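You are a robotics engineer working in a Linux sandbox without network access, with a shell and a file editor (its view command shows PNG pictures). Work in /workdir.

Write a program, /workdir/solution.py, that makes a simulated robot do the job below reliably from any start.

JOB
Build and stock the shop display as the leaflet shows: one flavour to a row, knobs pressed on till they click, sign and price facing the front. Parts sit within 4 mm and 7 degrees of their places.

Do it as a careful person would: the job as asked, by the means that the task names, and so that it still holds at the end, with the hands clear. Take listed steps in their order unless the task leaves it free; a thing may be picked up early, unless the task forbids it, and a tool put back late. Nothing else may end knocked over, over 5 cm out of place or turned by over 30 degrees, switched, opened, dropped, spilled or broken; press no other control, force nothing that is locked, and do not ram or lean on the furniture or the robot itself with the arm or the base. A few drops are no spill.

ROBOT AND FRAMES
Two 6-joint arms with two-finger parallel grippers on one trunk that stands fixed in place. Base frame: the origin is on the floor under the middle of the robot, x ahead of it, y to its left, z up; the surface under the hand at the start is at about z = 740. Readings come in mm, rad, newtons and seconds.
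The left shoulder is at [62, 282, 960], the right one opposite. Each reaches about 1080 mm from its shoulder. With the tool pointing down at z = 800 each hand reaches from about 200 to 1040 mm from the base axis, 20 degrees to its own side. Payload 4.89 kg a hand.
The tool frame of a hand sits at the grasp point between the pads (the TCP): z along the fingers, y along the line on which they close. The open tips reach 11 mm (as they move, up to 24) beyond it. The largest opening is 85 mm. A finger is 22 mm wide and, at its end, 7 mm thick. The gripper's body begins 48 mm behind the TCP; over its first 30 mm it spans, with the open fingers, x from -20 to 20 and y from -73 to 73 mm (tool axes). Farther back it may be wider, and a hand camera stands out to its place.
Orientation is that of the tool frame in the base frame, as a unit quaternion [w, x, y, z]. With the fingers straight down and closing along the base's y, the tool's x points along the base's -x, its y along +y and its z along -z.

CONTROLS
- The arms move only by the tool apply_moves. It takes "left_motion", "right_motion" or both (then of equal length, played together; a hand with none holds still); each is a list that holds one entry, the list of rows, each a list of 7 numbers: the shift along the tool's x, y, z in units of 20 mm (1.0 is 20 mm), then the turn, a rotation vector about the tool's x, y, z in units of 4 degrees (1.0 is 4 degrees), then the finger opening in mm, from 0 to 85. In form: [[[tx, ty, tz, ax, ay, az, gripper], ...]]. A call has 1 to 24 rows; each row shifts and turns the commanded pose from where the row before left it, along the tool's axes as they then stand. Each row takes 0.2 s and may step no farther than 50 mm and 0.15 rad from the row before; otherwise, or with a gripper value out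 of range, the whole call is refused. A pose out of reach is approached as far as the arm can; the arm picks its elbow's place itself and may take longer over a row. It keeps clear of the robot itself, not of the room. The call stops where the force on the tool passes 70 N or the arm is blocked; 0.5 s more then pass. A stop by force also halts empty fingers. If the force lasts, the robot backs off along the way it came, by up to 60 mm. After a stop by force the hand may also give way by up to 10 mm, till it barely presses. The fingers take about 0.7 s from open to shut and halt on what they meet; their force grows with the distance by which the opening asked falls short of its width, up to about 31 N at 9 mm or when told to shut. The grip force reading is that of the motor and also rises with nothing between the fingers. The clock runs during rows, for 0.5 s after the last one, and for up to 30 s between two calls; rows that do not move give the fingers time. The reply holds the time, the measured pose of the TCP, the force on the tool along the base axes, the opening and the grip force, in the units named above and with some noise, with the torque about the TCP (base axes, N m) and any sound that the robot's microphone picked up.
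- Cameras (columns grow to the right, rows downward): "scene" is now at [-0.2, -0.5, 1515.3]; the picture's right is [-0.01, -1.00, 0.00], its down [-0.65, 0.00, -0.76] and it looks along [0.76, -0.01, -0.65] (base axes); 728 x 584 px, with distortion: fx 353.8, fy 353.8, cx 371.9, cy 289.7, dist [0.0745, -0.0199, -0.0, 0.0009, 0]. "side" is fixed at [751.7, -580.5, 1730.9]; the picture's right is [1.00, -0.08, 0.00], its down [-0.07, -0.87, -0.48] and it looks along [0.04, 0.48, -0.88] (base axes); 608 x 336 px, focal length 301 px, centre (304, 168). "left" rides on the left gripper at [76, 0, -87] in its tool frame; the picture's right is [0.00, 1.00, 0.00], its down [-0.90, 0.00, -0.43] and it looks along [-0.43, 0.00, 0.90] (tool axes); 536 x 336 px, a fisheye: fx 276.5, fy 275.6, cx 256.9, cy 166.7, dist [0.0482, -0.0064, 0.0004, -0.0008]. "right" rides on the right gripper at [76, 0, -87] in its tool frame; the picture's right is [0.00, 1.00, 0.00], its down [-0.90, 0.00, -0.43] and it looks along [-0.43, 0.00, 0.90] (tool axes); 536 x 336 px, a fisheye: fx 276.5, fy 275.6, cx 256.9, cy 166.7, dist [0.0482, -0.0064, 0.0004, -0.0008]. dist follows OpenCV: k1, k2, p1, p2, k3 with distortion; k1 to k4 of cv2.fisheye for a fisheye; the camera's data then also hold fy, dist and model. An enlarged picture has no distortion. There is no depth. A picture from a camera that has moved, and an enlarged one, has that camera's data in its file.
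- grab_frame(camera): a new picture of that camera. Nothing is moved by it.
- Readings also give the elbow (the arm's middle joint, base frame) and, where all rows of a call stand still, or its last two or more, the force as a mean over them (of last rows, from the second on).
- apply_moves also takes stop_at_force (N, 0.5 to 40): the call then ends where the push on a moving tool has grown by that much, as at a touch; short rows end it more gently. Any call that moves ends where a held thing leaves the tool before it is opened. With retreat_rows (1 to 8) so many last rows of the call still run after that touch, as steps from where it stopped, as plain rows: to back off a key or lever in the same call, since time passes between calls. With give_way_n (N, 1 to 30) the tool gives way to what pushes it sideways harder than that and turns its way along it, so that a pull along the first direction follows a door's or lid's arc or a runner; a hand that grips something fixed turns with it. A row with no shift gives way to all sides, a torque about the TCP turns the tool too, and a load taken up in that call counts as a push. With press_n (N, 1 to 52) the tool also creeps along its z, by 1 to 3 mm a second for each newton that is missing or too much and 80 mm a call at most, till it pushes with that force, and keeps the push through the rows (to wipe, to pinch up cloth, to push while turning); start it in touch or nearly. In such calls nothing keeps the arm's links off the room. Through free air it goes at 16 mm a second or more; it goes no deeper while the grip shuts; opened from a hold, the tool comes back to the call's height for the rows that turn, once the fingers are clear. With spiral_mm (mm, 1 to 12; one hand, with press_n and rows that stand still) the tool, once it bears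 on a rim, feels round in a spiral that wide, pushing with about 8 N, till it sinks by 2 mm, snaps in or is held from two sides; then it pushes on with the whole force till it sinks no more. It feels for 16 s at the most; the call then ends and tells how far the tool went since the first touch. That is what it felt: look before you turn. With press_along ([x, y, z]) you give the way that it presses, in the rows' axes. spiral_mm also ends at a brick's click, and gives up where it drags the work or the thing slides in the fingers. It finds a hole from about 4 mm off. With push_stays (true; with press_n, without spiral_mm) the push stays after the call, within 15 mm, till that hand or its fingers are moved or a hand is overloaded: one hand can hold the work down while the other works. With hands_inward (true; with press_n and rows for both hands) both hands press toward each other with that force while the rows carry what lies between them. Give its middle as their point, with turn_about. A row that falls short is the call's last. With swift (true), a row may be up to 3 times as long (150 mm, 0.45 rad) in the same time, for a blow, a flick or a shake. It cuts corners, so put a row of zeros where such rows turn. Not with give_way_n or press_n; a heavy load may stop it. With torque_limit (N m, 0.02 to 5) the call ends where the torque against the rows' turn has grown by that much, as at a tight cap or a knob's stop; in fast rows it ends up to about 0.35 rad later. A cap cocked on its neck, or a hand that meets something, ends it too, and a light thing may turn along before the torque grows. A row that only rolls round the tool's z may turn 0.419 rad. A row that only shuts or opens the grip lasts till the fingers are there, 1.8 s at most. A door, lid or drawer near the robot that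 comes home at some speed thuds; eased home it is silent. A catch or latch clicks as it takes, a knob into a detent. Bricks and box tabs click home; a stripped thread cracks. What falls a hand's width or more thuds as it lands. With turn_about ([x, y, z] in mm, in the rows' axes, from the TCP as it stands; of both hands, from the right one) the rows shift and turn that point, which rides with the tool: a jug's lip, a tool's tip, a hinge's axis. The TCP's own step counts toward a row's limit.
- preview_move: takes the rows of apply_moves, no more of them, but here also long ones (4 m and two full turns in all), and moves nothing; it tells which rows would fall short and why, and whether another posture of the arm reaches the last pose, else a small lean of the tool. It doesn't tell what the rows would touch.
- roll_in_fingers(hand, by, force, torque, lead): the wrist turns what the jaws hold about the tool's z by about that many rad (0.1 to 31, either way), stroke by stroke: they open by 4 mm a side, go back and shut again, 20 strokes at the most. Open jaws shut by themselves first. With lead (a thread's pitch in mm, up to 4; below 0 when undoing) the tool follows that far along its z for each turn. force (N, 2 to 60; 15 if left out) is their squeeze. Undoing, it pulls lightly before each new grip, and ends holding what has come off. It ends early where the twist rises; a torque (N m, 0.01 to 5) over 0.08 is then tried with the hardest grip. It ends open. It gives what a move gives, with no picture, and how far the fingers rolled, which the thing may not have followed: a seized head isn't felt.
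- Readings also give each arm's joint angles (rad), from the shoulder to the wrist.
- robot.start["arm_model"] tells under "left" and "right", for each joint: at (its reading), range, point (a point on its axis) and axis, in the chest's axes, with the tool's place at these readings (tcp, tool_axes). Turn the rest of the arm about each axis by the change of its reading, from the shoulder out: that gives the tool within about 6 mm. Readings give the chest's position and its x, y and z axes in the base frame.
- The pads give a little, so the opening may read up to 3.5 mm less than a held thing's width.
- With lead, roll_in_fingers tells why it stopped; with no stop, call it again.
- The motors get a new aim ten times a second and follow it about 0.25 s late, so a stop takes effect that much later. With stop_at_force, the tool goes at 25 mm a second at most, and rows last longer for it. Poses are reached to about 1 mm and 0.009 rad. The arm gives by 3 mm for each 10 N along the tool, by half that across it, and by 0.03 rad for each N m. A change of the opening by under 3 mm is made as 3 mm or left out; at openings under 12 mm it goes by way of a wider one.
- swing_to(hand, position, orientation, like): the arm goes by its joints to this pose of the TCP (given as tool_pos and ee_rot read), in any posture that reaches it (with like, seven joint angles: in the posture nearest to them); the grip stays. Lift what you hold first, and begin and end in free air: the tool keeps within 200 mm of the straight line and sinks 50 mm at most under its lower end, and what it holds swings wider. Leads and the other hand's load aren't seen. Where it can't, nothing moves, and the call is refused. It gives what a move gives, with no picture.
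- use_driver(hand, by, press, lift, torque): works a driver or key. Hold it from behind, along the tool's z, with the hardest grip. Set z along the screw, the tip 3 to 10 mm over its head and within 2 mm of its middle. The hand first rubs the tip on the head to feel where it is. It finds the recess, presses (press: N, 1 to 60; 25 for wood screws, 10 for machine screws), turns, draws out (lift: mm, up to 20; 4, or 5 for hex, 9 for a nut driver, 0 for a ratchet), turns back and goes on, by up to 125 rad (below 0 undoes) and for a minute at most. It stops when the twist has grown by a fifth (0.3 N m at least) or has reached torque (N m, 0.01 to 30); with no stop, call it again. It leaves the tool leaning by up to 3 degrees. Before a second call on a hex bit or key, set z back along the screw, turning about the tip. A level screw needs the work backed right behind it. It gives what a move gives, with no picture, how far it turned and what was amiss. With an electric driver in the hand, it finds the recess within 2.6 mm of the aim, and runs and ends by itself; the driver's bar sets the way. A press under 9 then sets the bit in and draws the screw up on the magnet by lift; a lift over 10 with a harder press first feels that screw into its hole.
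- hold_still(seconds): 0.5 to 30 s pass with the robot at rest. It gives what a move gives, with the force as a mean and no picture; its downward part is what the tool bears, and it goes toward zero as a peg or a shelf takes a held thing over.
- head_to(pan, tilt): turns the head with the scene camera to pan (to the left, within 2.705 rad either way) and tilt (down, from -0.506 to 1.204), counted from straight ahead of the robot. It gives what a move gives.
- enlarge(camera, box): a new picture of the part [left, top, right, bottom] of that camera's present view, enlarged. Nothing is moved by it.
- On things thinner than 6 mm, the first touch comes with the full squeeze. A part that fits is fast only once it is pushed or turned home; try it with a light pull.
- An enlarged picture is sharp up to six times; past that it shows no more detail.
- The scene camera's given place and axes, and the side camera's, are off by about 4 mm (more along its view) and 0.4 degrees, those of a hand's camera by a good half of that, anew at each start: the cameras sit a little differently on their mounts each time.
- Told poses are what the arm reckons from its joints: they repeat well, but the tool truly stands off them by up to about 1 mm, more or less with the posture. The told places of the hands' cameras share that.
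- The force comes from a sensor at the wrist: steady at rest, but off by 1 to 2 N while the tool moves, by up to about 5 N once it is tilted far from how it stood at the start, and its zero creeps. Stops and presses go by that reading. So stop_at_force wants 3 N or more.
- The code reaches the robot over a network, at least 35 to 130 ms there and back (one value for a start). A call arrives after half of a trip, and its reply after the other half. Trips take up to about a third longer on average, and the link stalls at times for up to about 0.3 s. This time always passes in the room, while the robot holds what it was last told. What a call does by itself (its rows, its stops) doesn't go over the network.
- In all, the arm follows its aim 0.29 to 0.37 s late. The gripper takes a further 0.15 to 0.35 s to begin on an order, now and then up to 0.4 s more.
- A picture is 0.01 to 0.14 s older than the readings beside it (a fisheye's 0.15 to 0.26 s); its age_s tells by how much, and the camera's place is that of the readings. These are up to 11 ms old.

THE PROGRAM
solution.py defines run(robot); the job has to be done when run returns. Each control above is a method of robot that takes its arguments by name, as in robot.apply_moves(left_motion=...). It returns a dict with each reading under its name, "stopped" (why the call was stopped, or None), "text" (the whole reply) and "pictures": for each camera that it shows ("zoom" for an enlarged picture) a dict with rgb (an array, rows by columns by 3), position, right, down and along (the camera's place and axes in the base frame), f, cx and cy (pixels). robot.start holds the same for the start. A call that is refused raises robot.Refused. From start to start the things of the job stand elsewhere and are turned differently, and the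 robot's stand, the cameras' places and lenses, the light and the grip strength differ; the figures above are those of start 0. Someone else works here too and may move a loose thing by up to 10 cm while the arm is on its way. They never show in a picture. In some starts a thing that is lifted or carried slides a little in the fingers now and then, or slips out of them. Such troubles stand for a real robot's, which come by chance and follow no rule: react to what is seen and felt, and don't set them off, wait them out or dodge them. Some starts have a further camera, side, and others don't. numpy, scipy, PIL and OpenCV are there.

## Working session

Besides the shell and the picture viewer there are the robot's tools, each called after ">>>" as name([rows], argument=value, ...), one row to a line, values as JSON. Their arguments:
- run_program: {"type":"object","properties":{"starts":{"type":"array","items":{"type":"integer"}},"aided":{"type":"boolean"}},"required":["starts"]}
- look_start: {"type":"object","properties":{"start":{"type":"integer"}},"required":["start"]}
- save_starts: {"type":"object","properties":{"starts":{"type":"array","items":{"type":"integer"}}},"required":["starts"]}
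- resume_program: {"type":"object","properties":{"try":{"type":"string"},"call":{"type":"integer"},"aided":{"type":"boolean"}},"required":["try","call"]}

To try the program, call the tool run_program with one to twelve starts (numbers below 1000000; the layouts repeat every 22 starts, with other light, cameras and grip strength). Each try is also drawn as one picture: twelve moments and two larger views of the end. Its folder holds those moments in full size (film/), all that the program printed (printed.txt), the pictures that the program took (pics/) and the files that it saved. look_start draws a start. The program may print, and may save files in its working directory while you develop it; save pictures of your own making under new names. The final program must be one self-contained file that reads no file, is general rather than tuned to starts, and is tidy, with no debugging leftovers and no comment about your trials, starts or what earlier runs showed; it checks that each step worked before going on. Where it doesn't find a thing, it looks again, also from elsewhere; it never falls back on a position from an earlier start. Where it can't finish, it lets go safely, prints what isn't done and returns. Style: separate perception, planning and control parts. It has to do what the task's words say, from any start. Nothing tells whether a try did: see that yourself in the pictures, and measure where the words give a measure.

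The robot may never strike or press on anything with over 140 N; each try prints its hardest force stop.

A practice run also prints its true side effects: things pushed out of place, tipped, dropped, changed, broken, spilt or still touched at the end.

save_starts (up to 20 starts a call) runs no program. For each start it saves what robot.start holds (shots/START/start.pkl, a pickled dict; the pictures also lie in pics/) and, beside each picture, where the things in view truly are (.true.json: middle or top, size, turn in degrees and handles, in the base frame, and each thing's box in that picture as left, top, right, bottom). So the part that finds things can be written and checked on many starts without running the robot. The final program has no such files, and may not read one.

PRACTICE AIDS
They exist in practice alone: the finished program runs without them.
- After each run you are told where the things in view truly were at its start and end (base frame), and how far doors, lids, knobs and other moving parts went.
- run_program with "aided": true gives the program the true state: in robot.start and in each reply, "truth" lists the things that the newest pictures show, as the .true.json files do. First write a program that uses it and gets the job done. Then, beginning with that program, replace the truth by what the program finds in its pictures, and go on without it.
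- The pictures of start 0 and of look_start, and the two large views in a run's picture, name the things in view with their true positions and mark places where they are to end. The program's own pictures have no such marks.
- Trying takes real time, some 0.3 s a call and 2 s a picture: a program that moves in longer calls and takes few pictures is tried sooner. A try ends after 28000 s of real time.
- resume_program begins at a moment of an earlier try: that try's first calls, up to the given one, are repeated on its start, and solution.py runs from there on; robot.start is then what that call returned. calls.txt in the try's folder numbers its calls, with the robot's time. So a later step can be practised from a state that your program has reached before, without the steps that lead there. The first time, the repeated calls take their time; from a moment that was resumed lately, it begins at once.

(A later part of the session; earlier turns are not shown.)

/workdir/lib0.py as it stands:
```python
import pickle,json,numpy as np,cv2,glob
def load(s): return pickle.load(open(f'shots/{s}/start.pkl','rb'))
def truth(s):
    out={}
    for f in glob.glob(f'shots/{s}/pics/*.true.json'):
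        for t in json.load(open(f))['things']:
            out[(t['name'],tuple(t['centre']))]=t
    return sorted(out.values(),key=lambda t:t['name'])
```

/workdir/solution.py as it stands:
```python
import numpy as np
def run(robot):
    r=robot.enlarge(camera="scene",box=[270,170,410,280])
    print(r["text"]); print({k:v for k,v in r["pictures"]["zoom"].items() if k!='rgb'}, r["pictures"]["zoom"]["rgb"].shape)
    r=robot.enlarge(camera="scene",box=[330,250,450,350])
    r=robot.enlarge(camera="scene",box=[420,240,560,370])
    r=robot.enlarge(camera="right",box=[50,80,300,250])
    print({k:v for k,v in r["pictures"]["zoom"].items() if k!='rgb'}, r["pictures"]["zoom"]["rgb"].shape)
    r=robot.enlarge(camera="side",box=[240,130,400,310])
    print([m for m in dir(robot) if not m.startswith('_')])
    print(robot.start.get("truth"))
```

View /workdir/runs/003_start0/film.png

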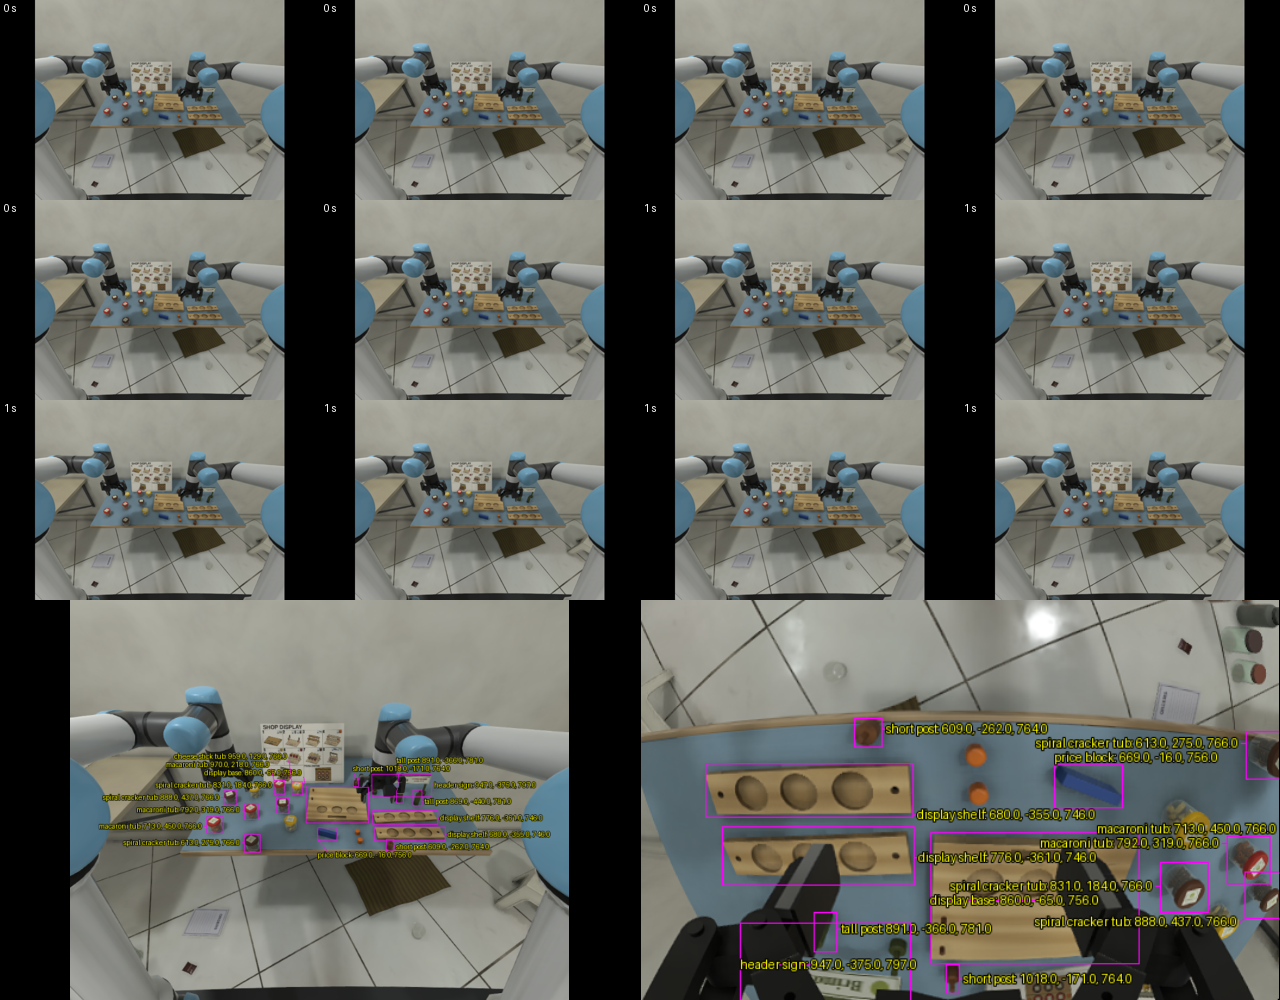

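View /workdir/pics/m0.png

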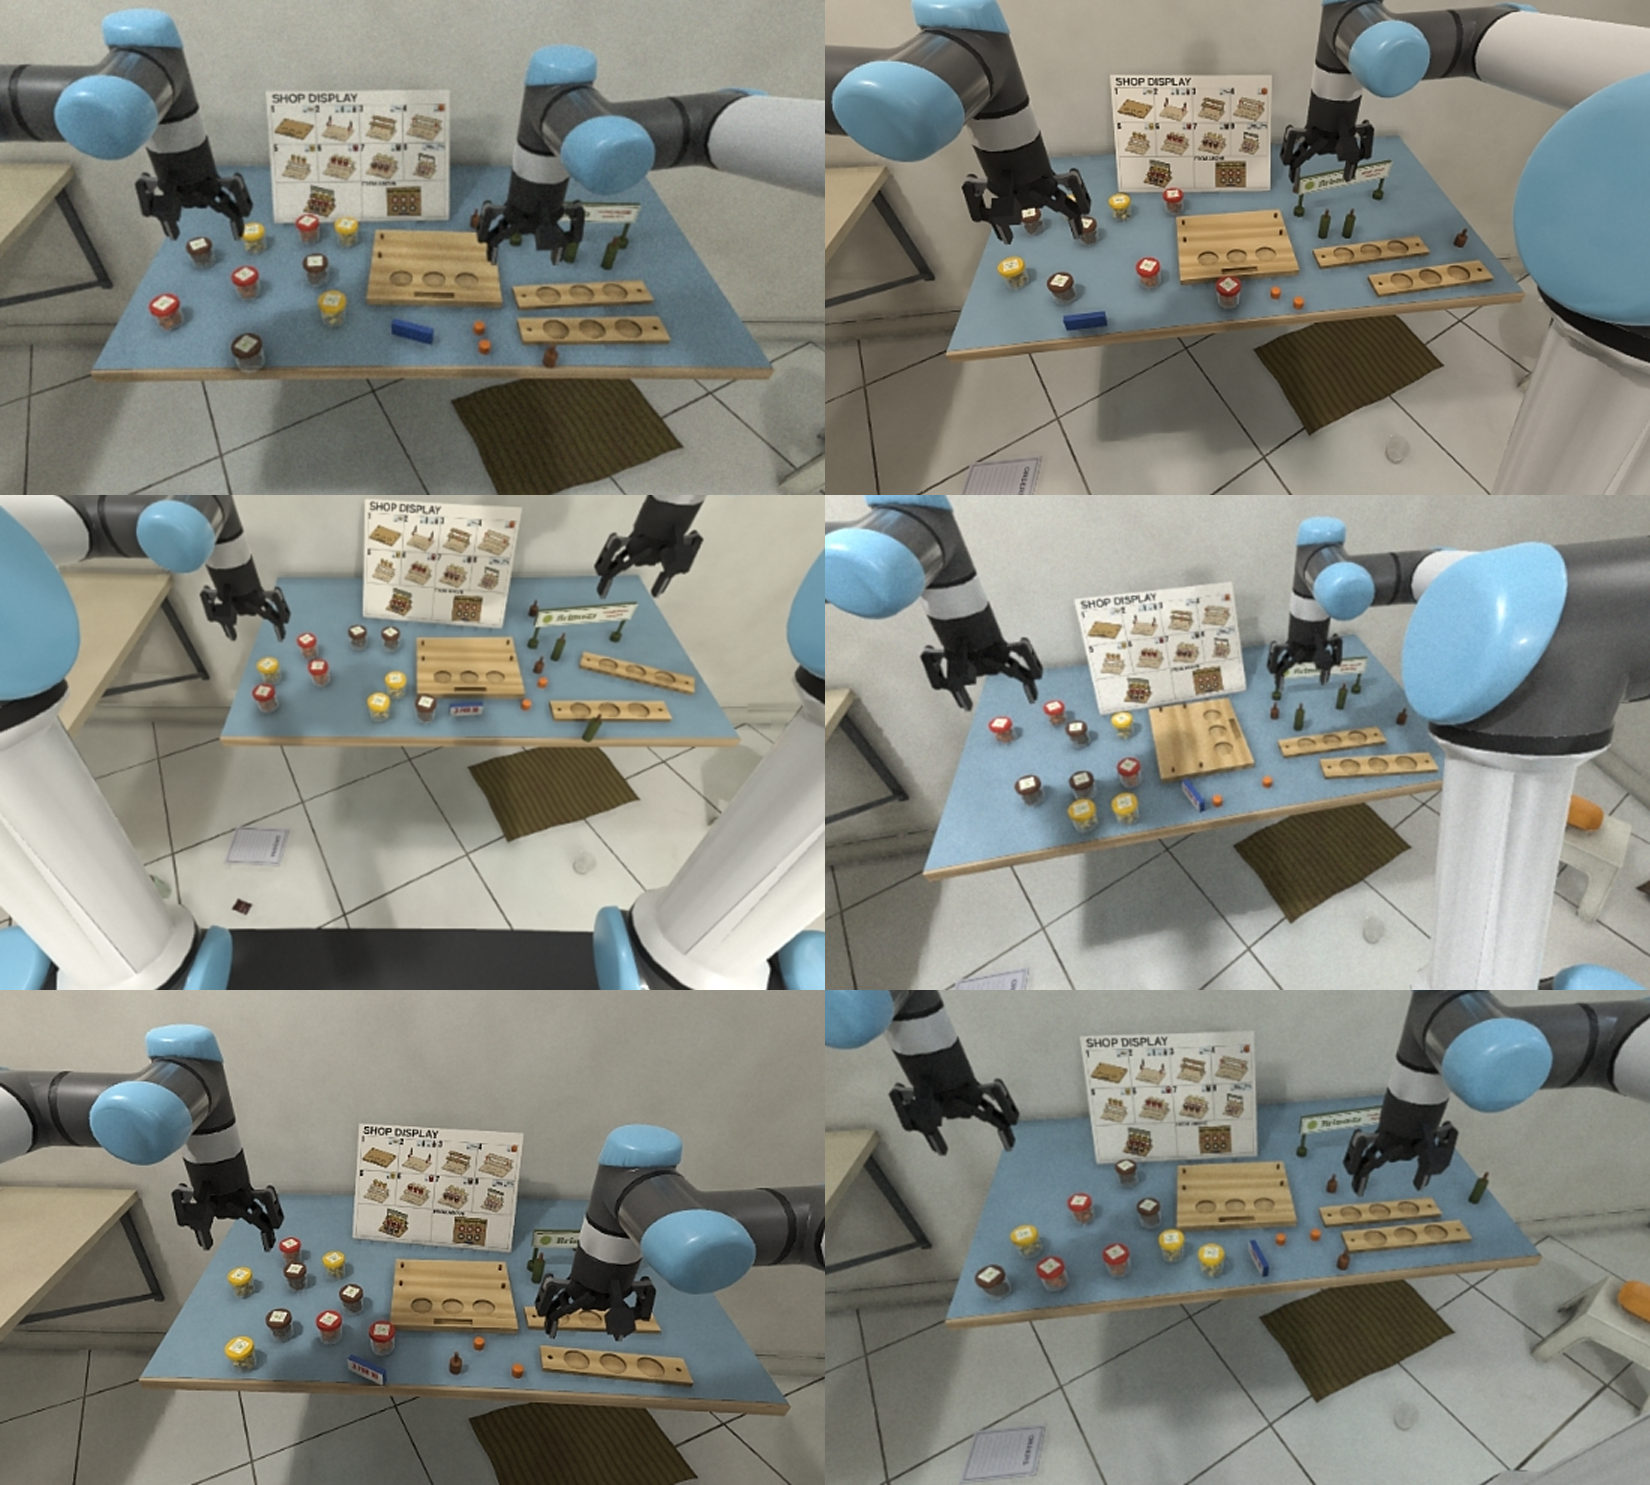

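View /workdir/runs/003_start0/pics/001_zoom.png

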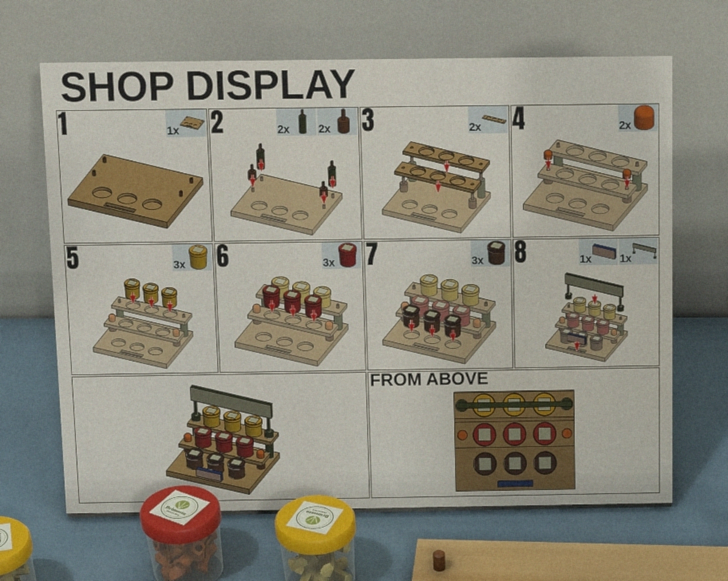

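View /workdir/runs/003_start0/pics/002_zoom.png

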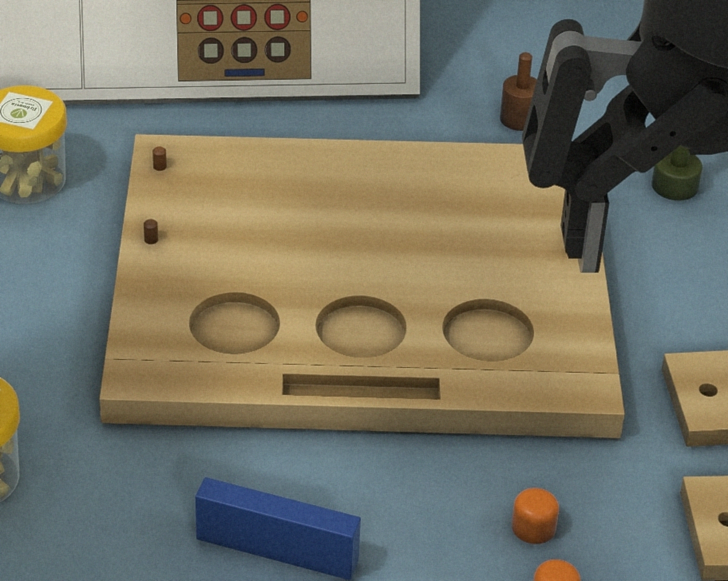

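View /workdir/runs/003_start0/pics/003_zoom.png

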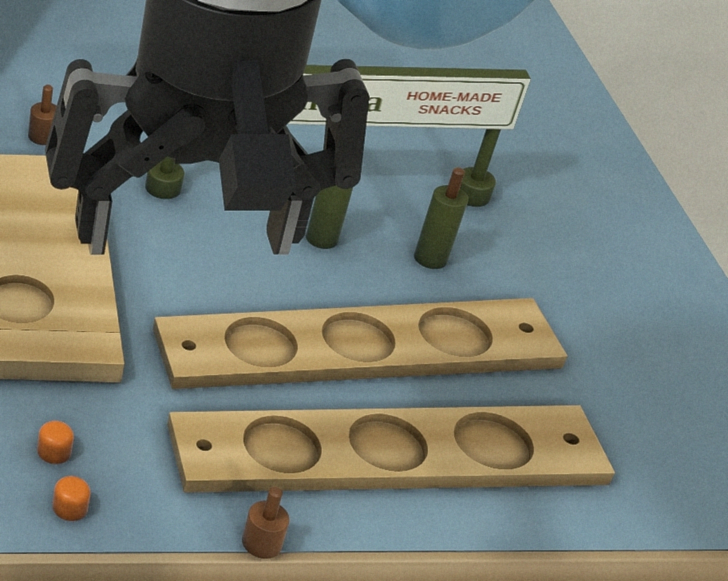

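View /workdir/runs/003_start0/pics/005_zoom.png

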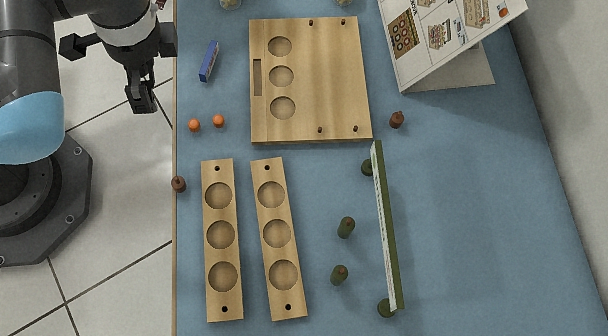

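View /workdir/pics/m6.png

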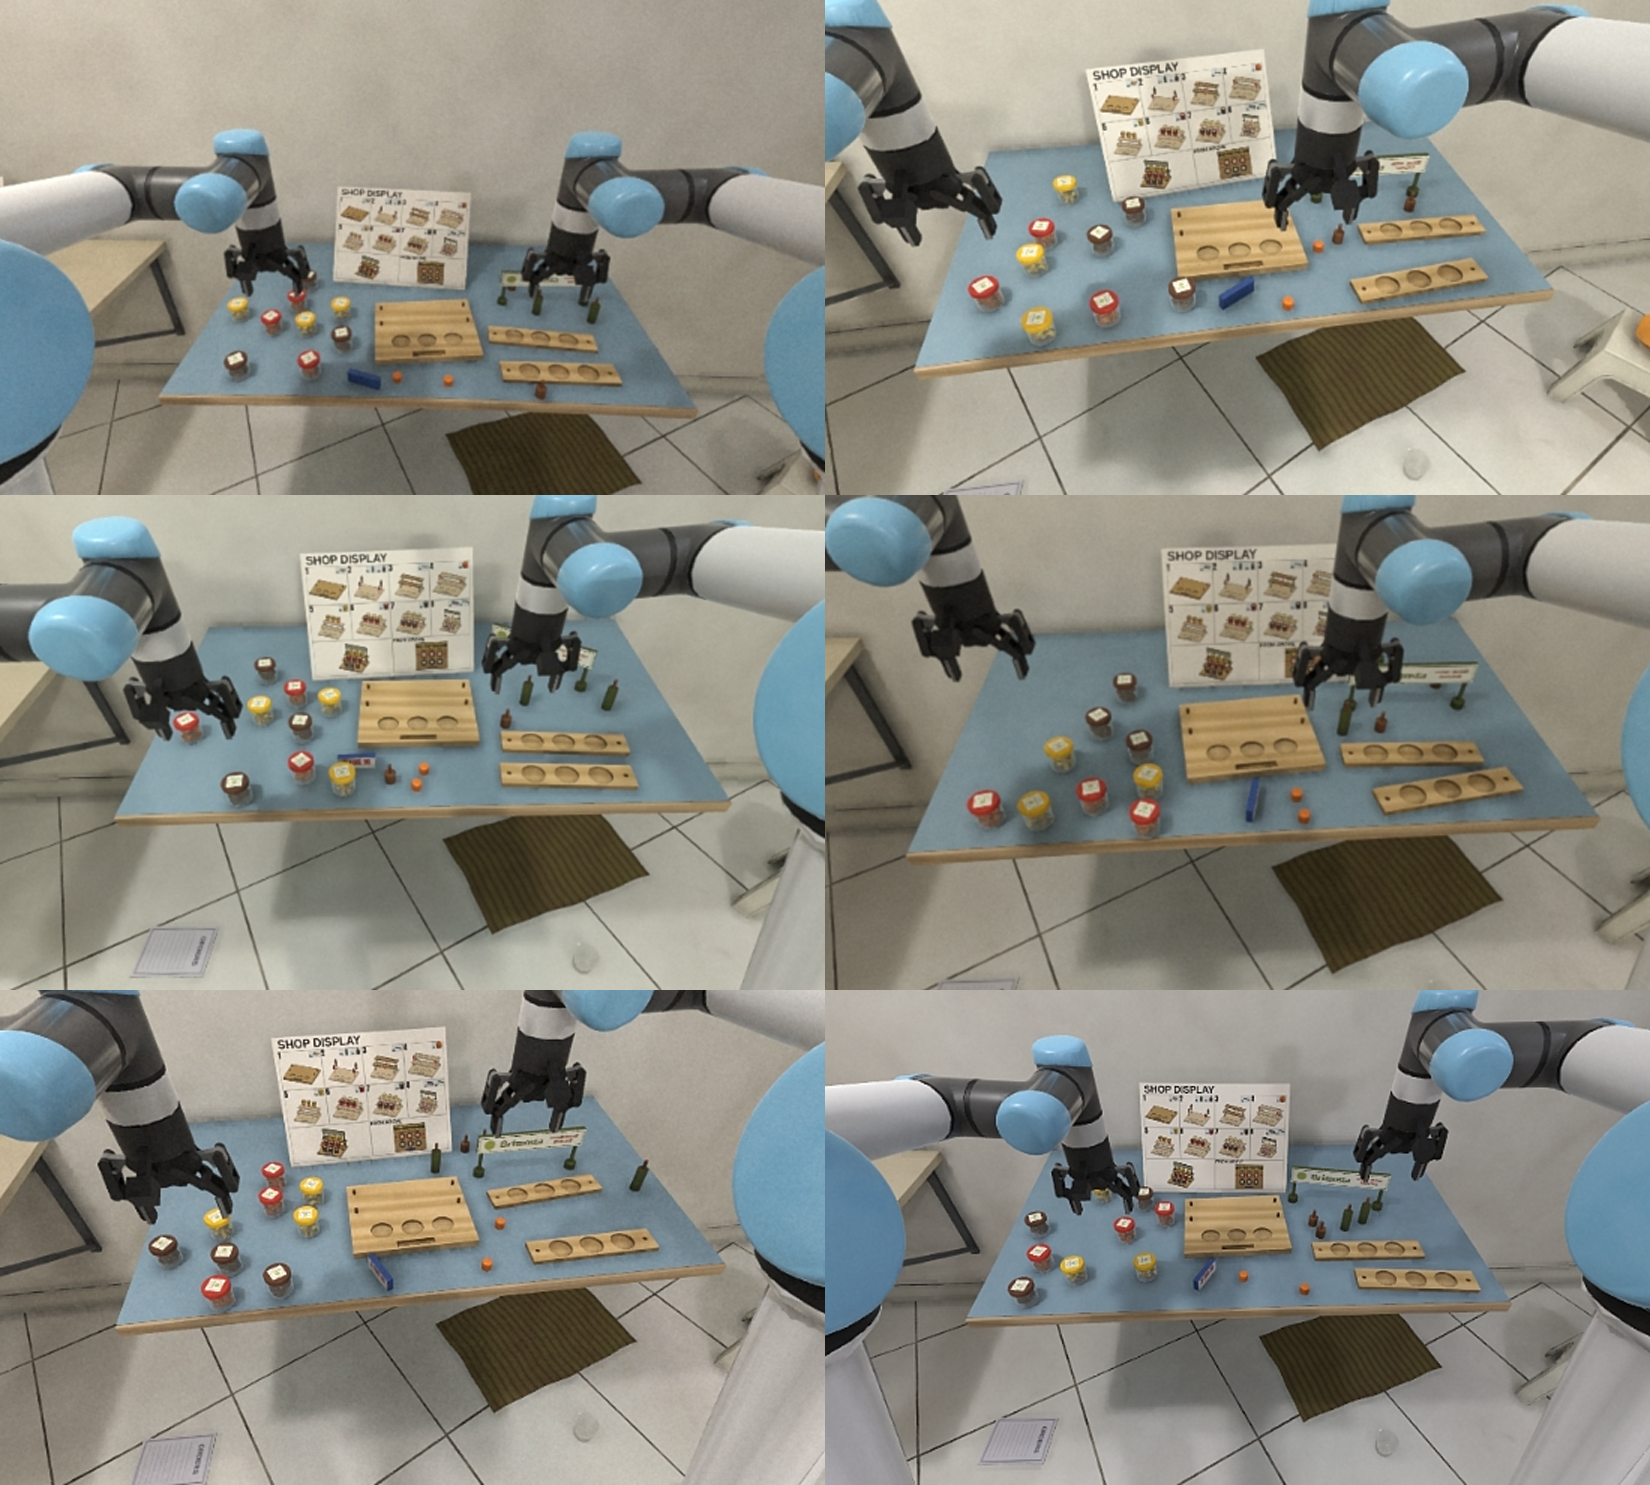

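View /workdir/pics/m12.png

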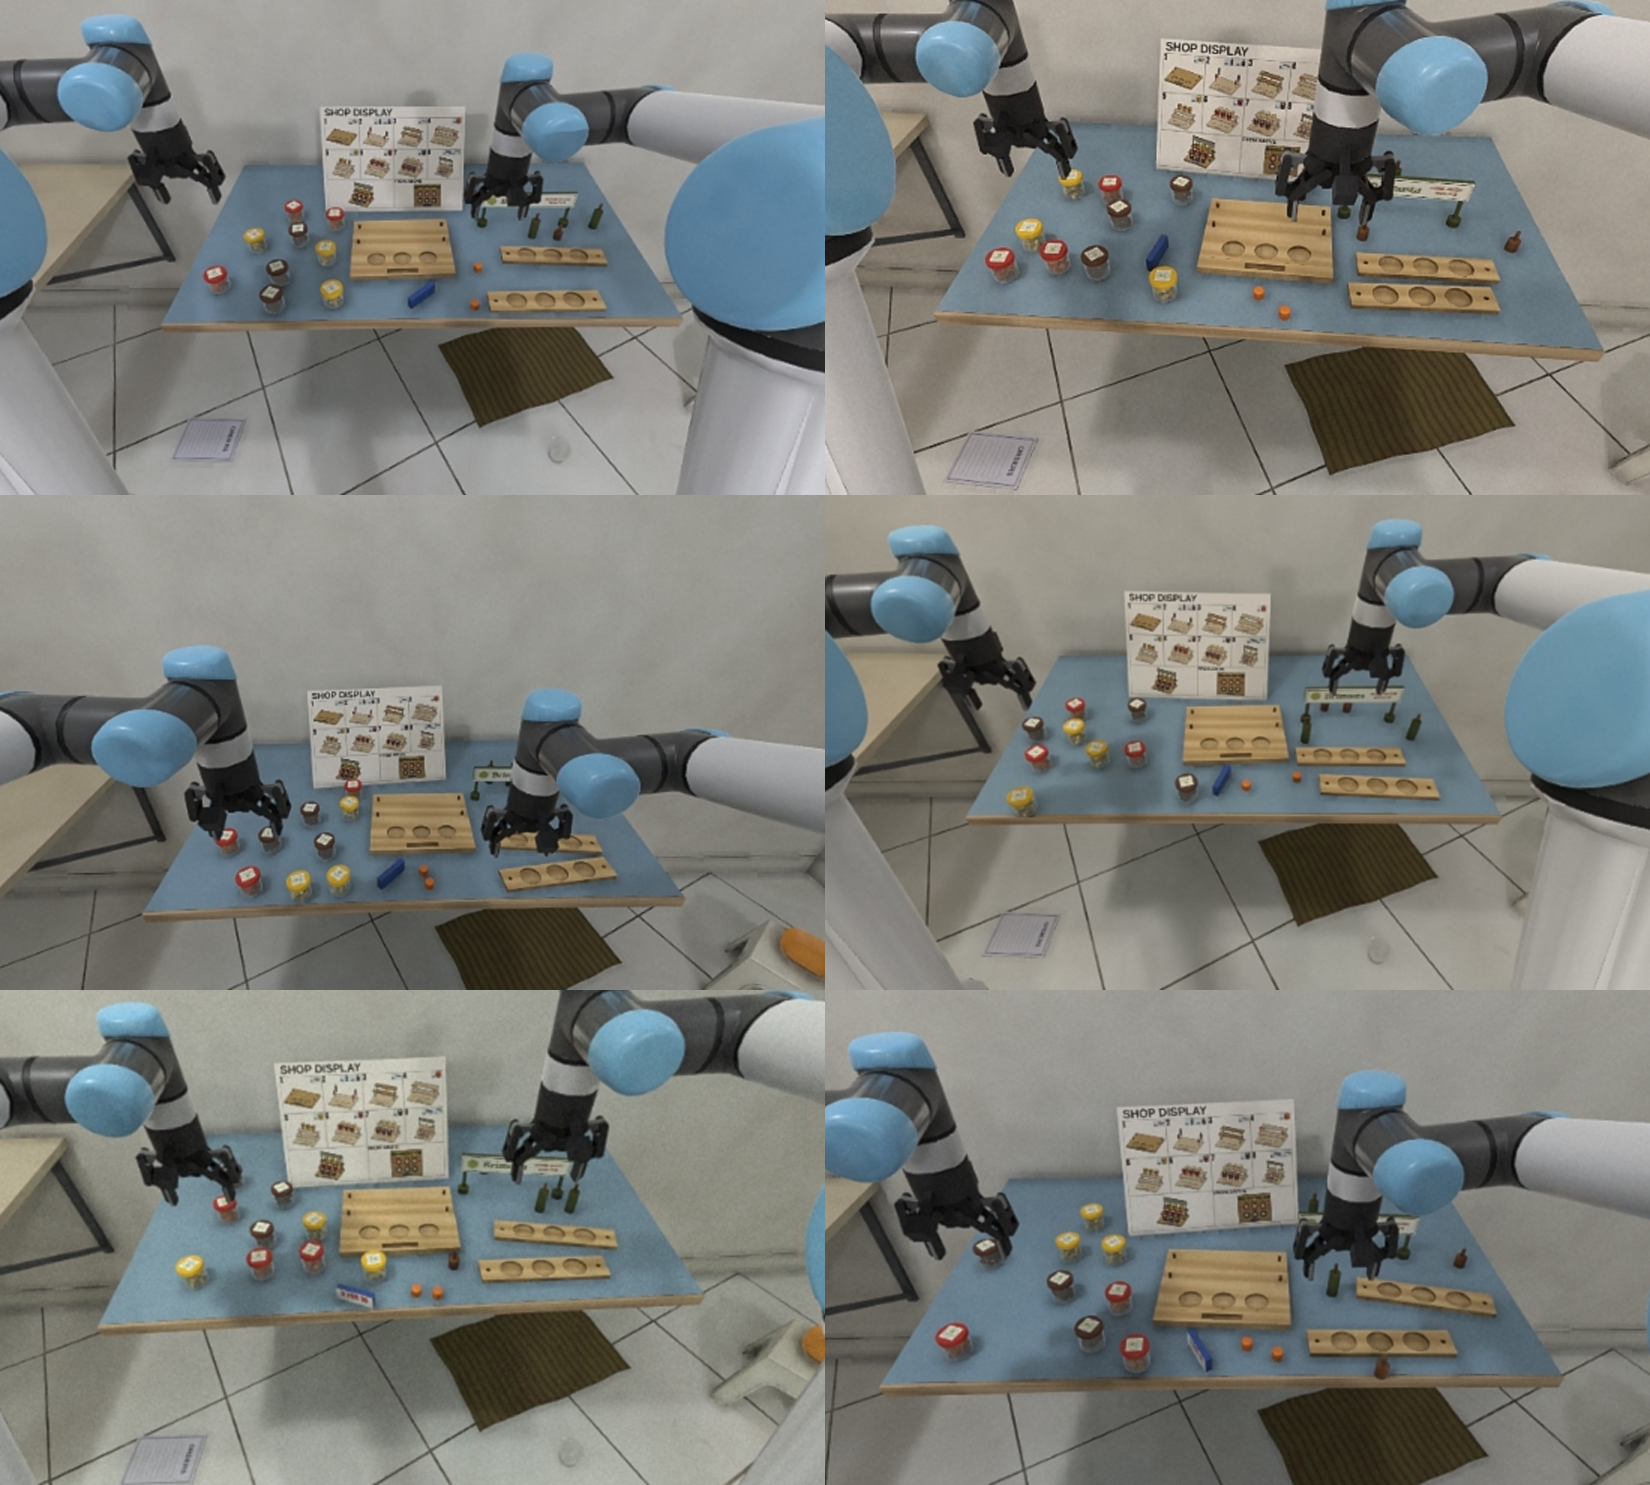

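View /workdir/pics/m18.png

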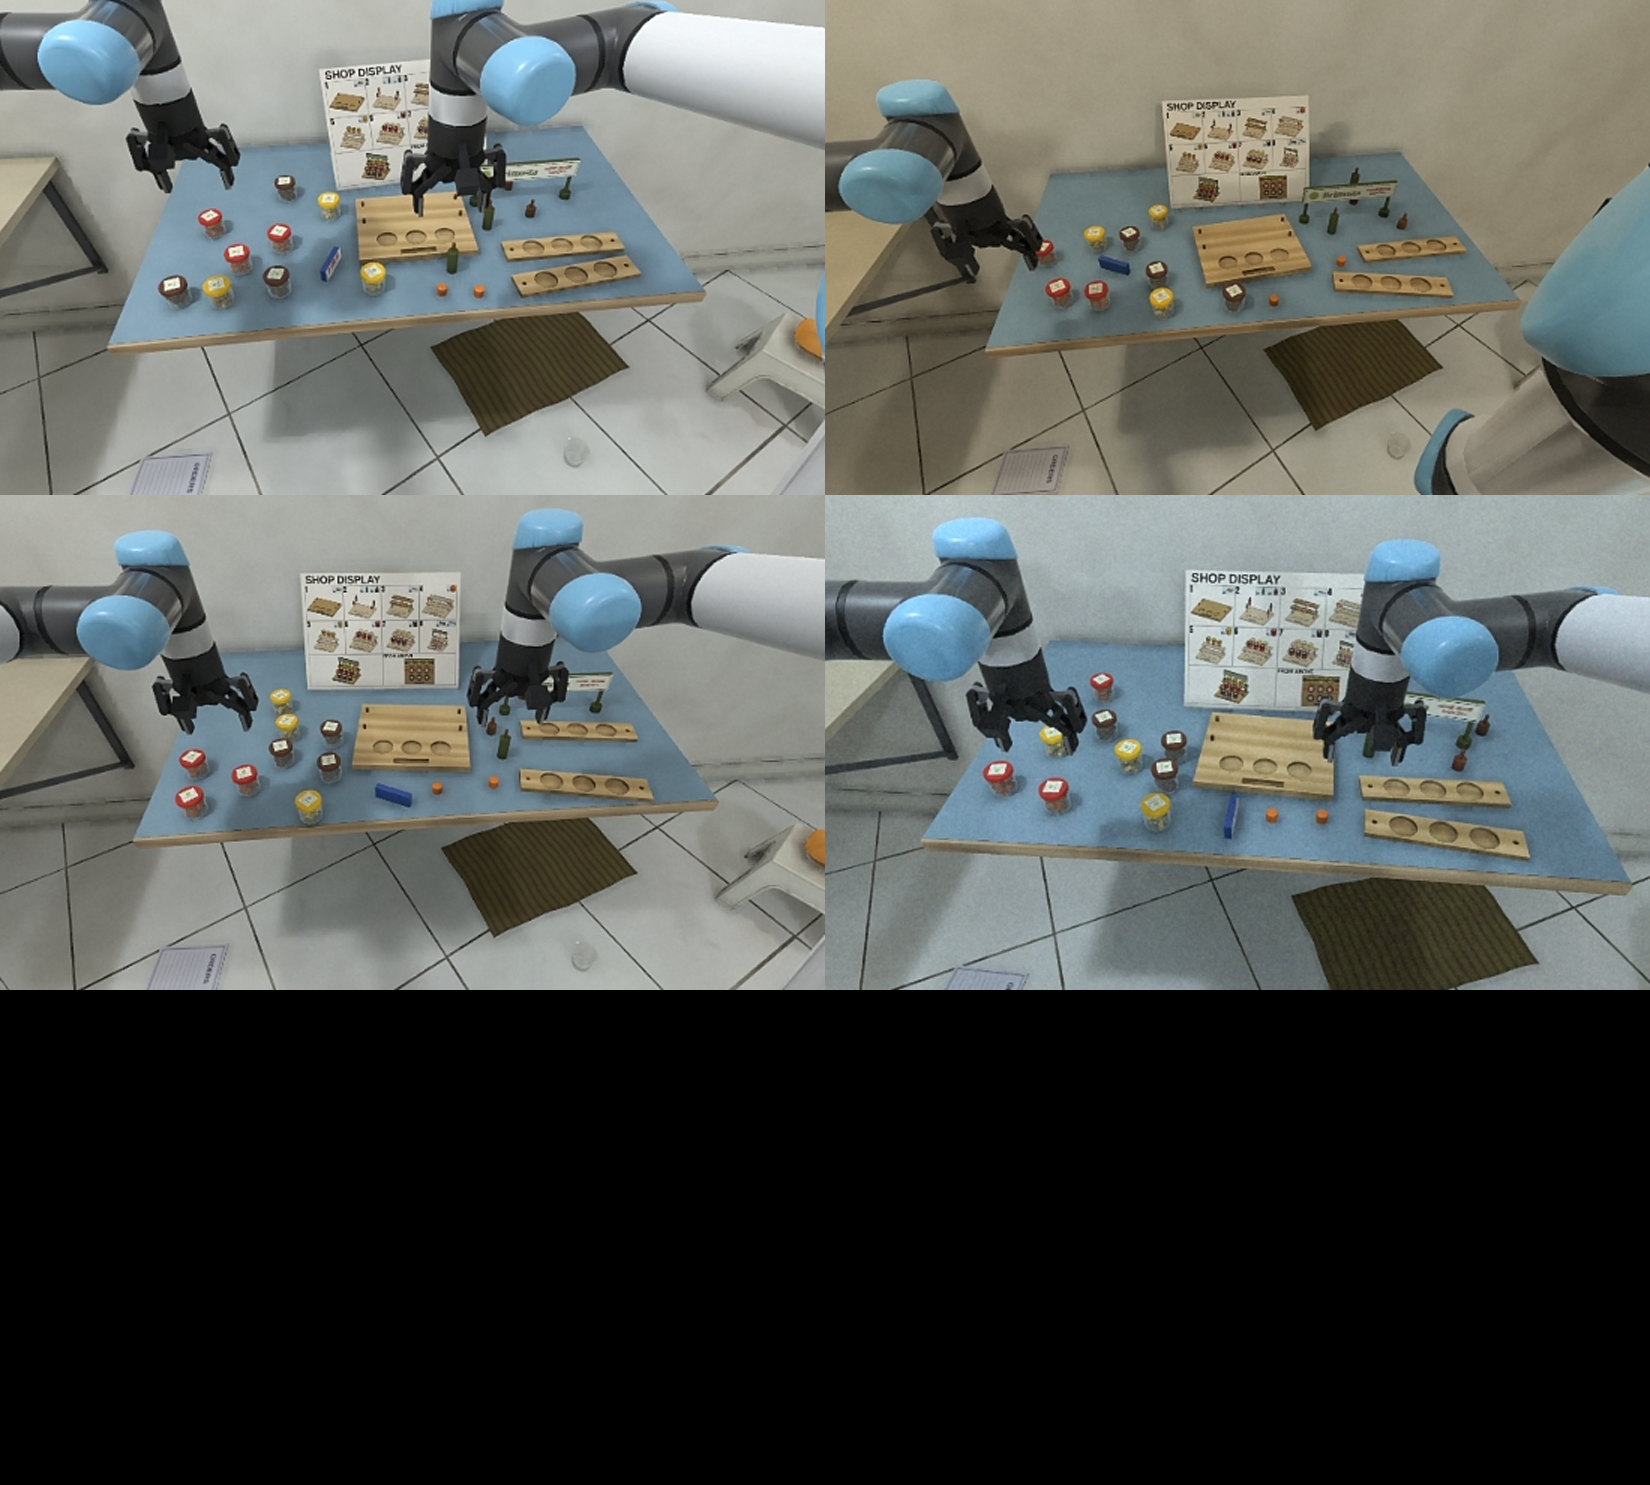

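```bash
mkdir -p /workdir/src /workdir/exp; cd /workdir; cat > exp/base.py <<'E'
import numpy as np, cv2, time, pickle
from scipy.spatial.transform import Rotation as Rot
def q2R(q): return Rot.from_quat([q[1],q[2],q[3],q[0]]).as_matrix()
def R2q(R):
    x,y,z,w=Rot.from_matrix(R).as_quat(); return [float(w),float(x),float(y),float(z)]
def Rz(a): return Rot.from_rotvec([0,0,a]).as_matrix()
def Ry(a): return Rot.from_rotvec([0,a,0]).as_matrix()
def Rx(a): return Rot.from_rotvec([a,0,0]).as_matrix()
DOWN=np.diag([-1.,1,-1])
D=np.pi/180
def ori(yaw,tilt=0): return Rz(yaw*D)@DOWN@Ry(-tilt*D)
def ik(hand,p,R):
    s=1 if hand=='right' else -1
    W=np.array(p)-241.9*R[:,2]-np.array([60,-420*s,960])
    d=np.hypot(W[0],W[1])
    if d<140: return None
    a=np.arctan2(W[1],W[0])-s*np.arcsin(134/d)
    u=np.array([np.cos(a),np.sin(a),0]); v=np.array([-u[1],u[0],0]); z=R[:,2]
    phi=np.arctan2(z@u,-z[2])
    d5=np.cos(phi)*u+np.array([0,0,np.sin(phi)])
    r=W@u-100*np.cos(phi); h=W[2]-100*np.sin(phi)
    c=(r*r+h*h-425**2-392**2)/(2*425*392)
    if abs(c)>1: return None
    q3=np.arccos(c); q2=np.arctan2(r,h)-np.arctan2(392*np.sin(q3),425+392*np.cos(q3))
    q5=np.pi/2-s*np.arcsin(z@v)
    q6=s*np.arctan2(-(R[:,1]@d5),-(R[:,0]@d5))*-1
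    return np.array([s*a,q2,0,q3,phi+q2+q3,q5,q6])
class Arm:
    def __init__(s,robot,hand):
        s.r=robot; s.h=hand; s.g=85; s.upd(robot.start)
    def upd(s,r):
        s.last=r; s.p=np.array(r[s.h+'_tool_pos']); s.R=q2R(r[s.h+'_ee_rot']); s.f=np.array(r[s.h+'_wrist_force']); s.gap=r[s.h+'_finger_gap']; s.q=np.array(r[s.h+'_joint angles'])
    def rows(s,p,R,step=40,ang=0.13,p0=None,R0=None):
        p0=s.p if p0 is None else p0; R0=s.R if R0 is None else R0
        rv=Rot.from_matrix(R0.T@R).as_rotvec(); d=np.array(p)-p0
        n=max(1,int(np.ceil(max(np.linalg.norm(d)/step,np.linalg.norm(rv)/ang))))
        out=[]
        for i in range(n):
            Ri=R0@Rot.from_rotvec(rv*i/n).as_matrix()
            out.append([*(Ri.T@d/n/20),*(rv/n/(4*D)),s.g])
        return [[float(x) for x in r] for r in out]
    def go(s,p,R=None,g=None,step=40,hold=0,**k):
        R=s.R if R is None else R
        if g is not None: s.g=g
        rows=s.rows(p,R,step)+[[0,0,0,0,0,0,s.g]]*hold
        while rows:
            t=time.time()
            r=s.r.apply_moves(**{s.h+'_motion':[rows[:24]]},**k); rows=rows[24:]
            s.upd(r)
            if r['stopped']: break
        print('go',s.h,np.round(p,1),'err',np.round(s.p-p,1),np.round(Rot.from_matrix(s.R@R.T).as_rotvec()/D,2),'F',s.f,'gap',s.gap,r[s.h+'_finger_force'],'t',r['clock'],r['stopped'],list(r['pictures']),'%.1fs'%(time.time()-t))
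        return r
    def grip(s,g):
        s.g=g; r=s.r.apply_moves(**{s.h+'_motion':[[[0,0,0,0,0,0,g]]]}); s.upd(r); print('grip',g,s.gap,r[s.h+'_finger_force'],s.f,r['clock']); return r
E
python3 -c "
exec(open('exp/base.py').read())
from lib0 import *
for s in (0,19):
  d=load(s)
  for h in ('left','right'): print(ik(h,d[h+'_tool_pos'],q2R(d[h+'_ee_rot'])).round(3),d[h+'_joint angles'])
print(ori(0,30)[:,2])
"
cat exp/base.py - > solution.py <<'E'
def run(robot):
    R=Arm(robot,'right'); L=Arm(robot,'left')
    L.go([450,450,1050],ori(0))
    def shot(boxes=([0,0,536,336],)):
        for b in boxes:
            t=time.time(); r=robot.enlarge(camera='right',box=b); z=r['pictures']['zoom']; print(r['text'],z['rgb'].shape,z['f'],z['cx'],z['cy'],time.time()-t)
    r=R.go([830,-65,930],ori(0)); print(r['text']); print(ik('right',R.p,R.R).round(3),R.q)
    shot(([100,0,436,336],[0,0,536,336]))
    r=R.go([860,-65,900],ori(20,15));print(ik('right',R.p,R.R).round(3),R.q)
    shot(([100,0,436,336],))
    r=R.go([760,-355,880],ori(0));print(ik('right',R.p,R.R).round(3),R.q)
    shot(([100,0,436,336],))
    r=R.go([700,-355,850],ori(90));print(ik('right',R.p,R.R).round(3),R.q)
    shot(([100,0,436,336],))
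    t=time.time(); r=robot.grab_frame(camera='right'); print(time.time()-t, r.keys())
    r=R.go([700,-100,850],ori(0));print(ik('right',R.p,R.R).round(3),R.q)
    shot(([100,0,436,336],))
    r=R.go([500,-450,1050],ori(0))
    for b in ([330,250,450,350],[430,240,550,340],[330,300,450,400],[230,250,350,350]):
        t=time.time(); r=robot.enlarge(camera='scene',box=b); print(time.time()-t)
E
```

```text
[-0.012  0.209  0.     1.636  1.847  1.573 -0.014] [-0.012, 0.209, 0.0, 1.635, 1.847, 1.573, -0.012]
[0.19  0.259 0.    1.65  1.909 1.571 0.19 ] [0.19, 0.258, 0.0, 1.649, 1.909, 1.571, 0.19]
[-0.062  0.088  0.     1.85   1.938  1.571 -0.064] [-0.063, 0.087, 0.0, 1.85, 1.937, 1.571, -0.063]
[-0.858 -0.266  0.     2.108  1.841  1.572 -0.856] [-0.857, -0.265, 0.0, 2.108, 1.841, 1.573, -0.855]
[ 0.5        0.        -0.8660254]
```

>>> run_program(starts=[0])

```text
start 0: the program ran to its end; ended at 19 s after 18 calls; force stops 0; side effects: none; picture: runs/004_start0/film.png
truly, at the start (base frame, mm): display base middle [860.0, -65.0, 756.0], turned -93.0 degrees; short post middle [609.0, -262.0, 764.0], turned -99.0 degrees; short post middle [1018.0, -171.0, 764.0], turned -148.0 degrees; display shelf middle [680.0, -355.0, 746.0], turned -89.0 degrees; tall post middle [869.0, -440.0, 781.0], turned 147.0 degrees; tall post middle [891.0, -366.0, 781.0], turned -108.0 degrees; display shelf middle [776.0, -361.0, 746.0], turned -86.0 degrees; header sign middle [947.0, -375.0, 797.0], turned -92.0 degrees; price block middle [669.0, -16.0, 756.0], turned 70.0 degrees; spiral cracker tub middle [888.0, 437.0, 766.0], turned 31.0 degrees; spiral cracker tub middle [613.0, 275.0, 766.0], turned 61.0 degrees; spiral cracker tub middle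 [831.0, 184.0, 766.0], turned 97.0 degrees; macaroni tub middle [792.0, 319.0, 766.0], turned -37.0 degrees; macaroni tub middle [713.0, 450.0, 766.0], turned 62.0 degrees; macaroni tub middle [970.0, 218.0, 766.0], turned -119.0 degrees; cheese stick tub middle [959.0, 129.0, 766.0], turned 70.0 degrees
truly, at the end (base frame, mm): display base middle [860.0, -65.0, 756.0], turned -93.0 degrees; short post middle [609.0, -262.0, 764.0], turned -99.0 degrees; short post middle [1018.0, -171.0, 764.0], turned -148.0 degrees; display shelf middle [680.0, -355.0, 746.0], turned -89.0 degrees; tall post middle [869.0, -440.0, 781.0], turned 147.0 degrees; tall post middle [891.0, -366.0, 781.0], turned -108.0 degrees; display shelf middle [776.0, -361.0, 746.0], turned -86.0 degrees; header sign middle [947.0, -375.0, 797.0], turned -92.0 degrees; price block middle [669.0, -16.0, 756.0], turned 70.0 degrees; spiral cracker tub middle [888.0, 437.0, 766.0], turned 31.0 degrees; spiral cracker tub middle [613.0, 275.0, 766.0], turned 61.0 degrees; spiral cracker tub middle [831.0, 184.0, 766.0], turned 97.0 degrees; macaroni tub middle [792.0, 319.0, 766.0], turned -37.0 degrees; macaroni tub middle [713.0, 450.0, 766.0], turned 62.0 degrees; macaroni tub middle [970.0, 218.0, 766.0], turned -119.0 degrees; cheese stick tub middle [959.0, 129.0, 766.0], turned 70.0 degrees
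 -0.1, -0.1]
left_wrist_torque: [0.03, -0.04, 0.0]
left_finger_gap: 85.3
left_finger_force: 0.0
left_joint angles: [-0.424, -0.279, 0.0, 2.047, 1.77, 1.573, -0.426]
left_elbow: [-44.0, 365.0, 1368.2]
right_tool_pos: [830.0, -64.5, 930.5]
right_ee_rot: [-0.001, 0.0, 1.0, 0.0]
right_wrist_force: [0.0, 0.6, 0.6]
right_wrist_torque: [-0.07, 0.0, -0.01]
right_finger_gap: 85.3
right_finger_force: 0.0
right_joint angles: [0.274, 0.956, 0.0, 0.698, 1.653, 1.571, 0.274]
right_elbow: [391.9, -319.0, 1205.1]
right joints allow a turn about the tool's z of: [2.793, -3.316]
chest position: [0.1, 0.1, 960.0]
chest axes: [[1.0, 0.0001, 0.0], [-0.0001, 1.0, -0.0001], [0.0, 0.0001, 1.0]]
head pan, tilt: [-0.007, 0.702]
[0.274 0.956 0.    0.697 1.652 1.57  0.274] [0.274 0.956 0.    0.698 1.653 1.571 0.274]
1.21 times; it has an f, cx and cy of its own (536, 536, 3) 335.5 245.2 265.1 1.0902554988861084
0.45 times; it has an f, cx and cy of its own (536, 536, 3) 125.0 267.8 267.8 0.9546170234680176
go right [860 -65 900] err [ 0.4  0.6 -0.4] [ 0.06 -0.03 -0.14] F [-0.3  0.1  0.5] gap 85.3 0.1 t 5.9 None [] 0.8s
[ 0.258  0.896  0.     0.982  2.139  1.547 -0.086] [ 0.258  0.895  0.     0.983  2.142  1.546 -0.086]
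1.21 times; it has an f, cx and cy of its own (536, 536, 3) 335.5 245.2 265.1 1.192056655883789
go right [ 760 -355  880] err [-0.1 -1.1  0.4] [ 0.23 -0.34  0.34] F [ 0.2 -0.1  1.1] gap 85.3 0.1 t 8.3 None [] 1.2s
[-0.102  0.61   0.     1.456  2.072  1.566 -0.108] [-0.101  0.611  0.     1.456  2.072  1.567 -0.108]
1.21 times; it has an f, cx and cy of its own (536, 536, 3) 335.5 245.2 265.1 0.8718817234039307
go right [ 700 -355  850] err [1.1 0.6 0.4] [-0.24  0.24 -0.32] F [0.7 0.2 0.1] gap 85.3 0.0 t 11.8 None [] 1.5s
[-0.106  0.534  0.     1.674  2.204  1.575 -1.671] [-0.106  0.534  0.     1.674  2.204  1.574 -1.672]
1.21 times; it has an f, cx and cy of its own (536, 536, 3) 335.5 245.2 265.1 1.1468980312347412
1.1414287090301514 dict_keys(['stopped', 'text', 'taken', 'pictures'])
go right [ 700 -100  850] err [-0.7 -0.2  0.2] [0.11 0.11 0.11] F [-0.1 -0.2  0.2] gap 85.3 0.1 t 15.5 None [] 1.9s
[0.274 0.674 0.    1.432 2.105 1.568 0.272] [0.274 0.674 0.    1.431 2.103 1.569 0.272]
1.21 times; it has an f, cx and cy of its own (536, 536, 3) 335.5 245.2 265.1 1.0192995071411133
go right [ 500 -450 1050] err [-0.3  1.1  0.1] [0.34 0.   0.11] F [-0.9  0.3  0.6] gap 85.3 0.1 t 18.8 None [] 1.4s
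1.2773478031158447
0.8681309223175049
0.8877289295196533
0.9814934730529785
```

```bash
cd /workdir; cat > mont.py <<'E'
import sys,cv2,numpy as np
def mont(files,out,cols=3,h=536):
    ims=[cv2.imread(f) if isinstance(f,str) else f for f in files]
    ims=[cv2.resize(i,(int(i.shape[1]*h/i.shape[0]),h),interpolation=cv2.INTER_AREA) for i in ims]
    w=max(i.shape[1] for i in ims)
    ims=[np.pad(i,((0,0),(0,w-i.shape[1]),(0,0))) for i in ims]
    while len(ims)%cols: ims.append(ims[0]*0)
    cv2.imwrite(out,np.vstack([np.hstack(ims[i:i+cols]) for i in range(0,len(ims),cols)]))
if __name__=='__main__': mont(sys.argv[3:],'/workdir/pics/m.png',int(sys.argv[1]),int(sys.argv[2]))
E
ls runs/004_start0/pics/*.png; head -5 runs/004_start0/printed.txt; python3 mont.py 3 536 $(ls runs/004_start0/pics/*zoom.png | head -6)
```

```text
runs/004_start0/pics/000_left.png
runs/004_start0/pics/000_right.png
runs/004_start0/pics/000_scene.png
runs/004_start0/pics/000_side.png
runs/004_start0/pics/003_zoom.png
runs/004_start0/pics/004_zoom.png
runs/004_start0/pics/007_zoom.png
runs/004_start0/pics/009_zoom.png
runs/004_start0/pics/012_zoom.png
runs/004_start0/pics/013_right.png
runs/004_start0/pics/015_zoom.png
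runs/004_start0/pics/018_zoom.png
runs/004_start0/pics/019_zoom.png
runs/004_start0/pics/020_zoom.png
runs/004_start0/pics/021_zoom.png
go left [ 450  450 1050] err [-0.3 -0.1  0.1] [ 0.   -0.23 -0.11] F [-0.2 -0.2 -0.2] gap 85.3 0.0 t 1.9 None [] 1.1s
go right [830 -65 930] err [0.  0.5 0.5] [0.   0.11 0.  ] F [0.  0.6 0.6] gap 85.3 0.0 t 4.1 None [] 0.9s
clock: 4.1
left_tool_pos: [449.6, 449.9, 1050.2]
left_ee_rot: [0.0, 0.001, 1.0, 0.002]
```

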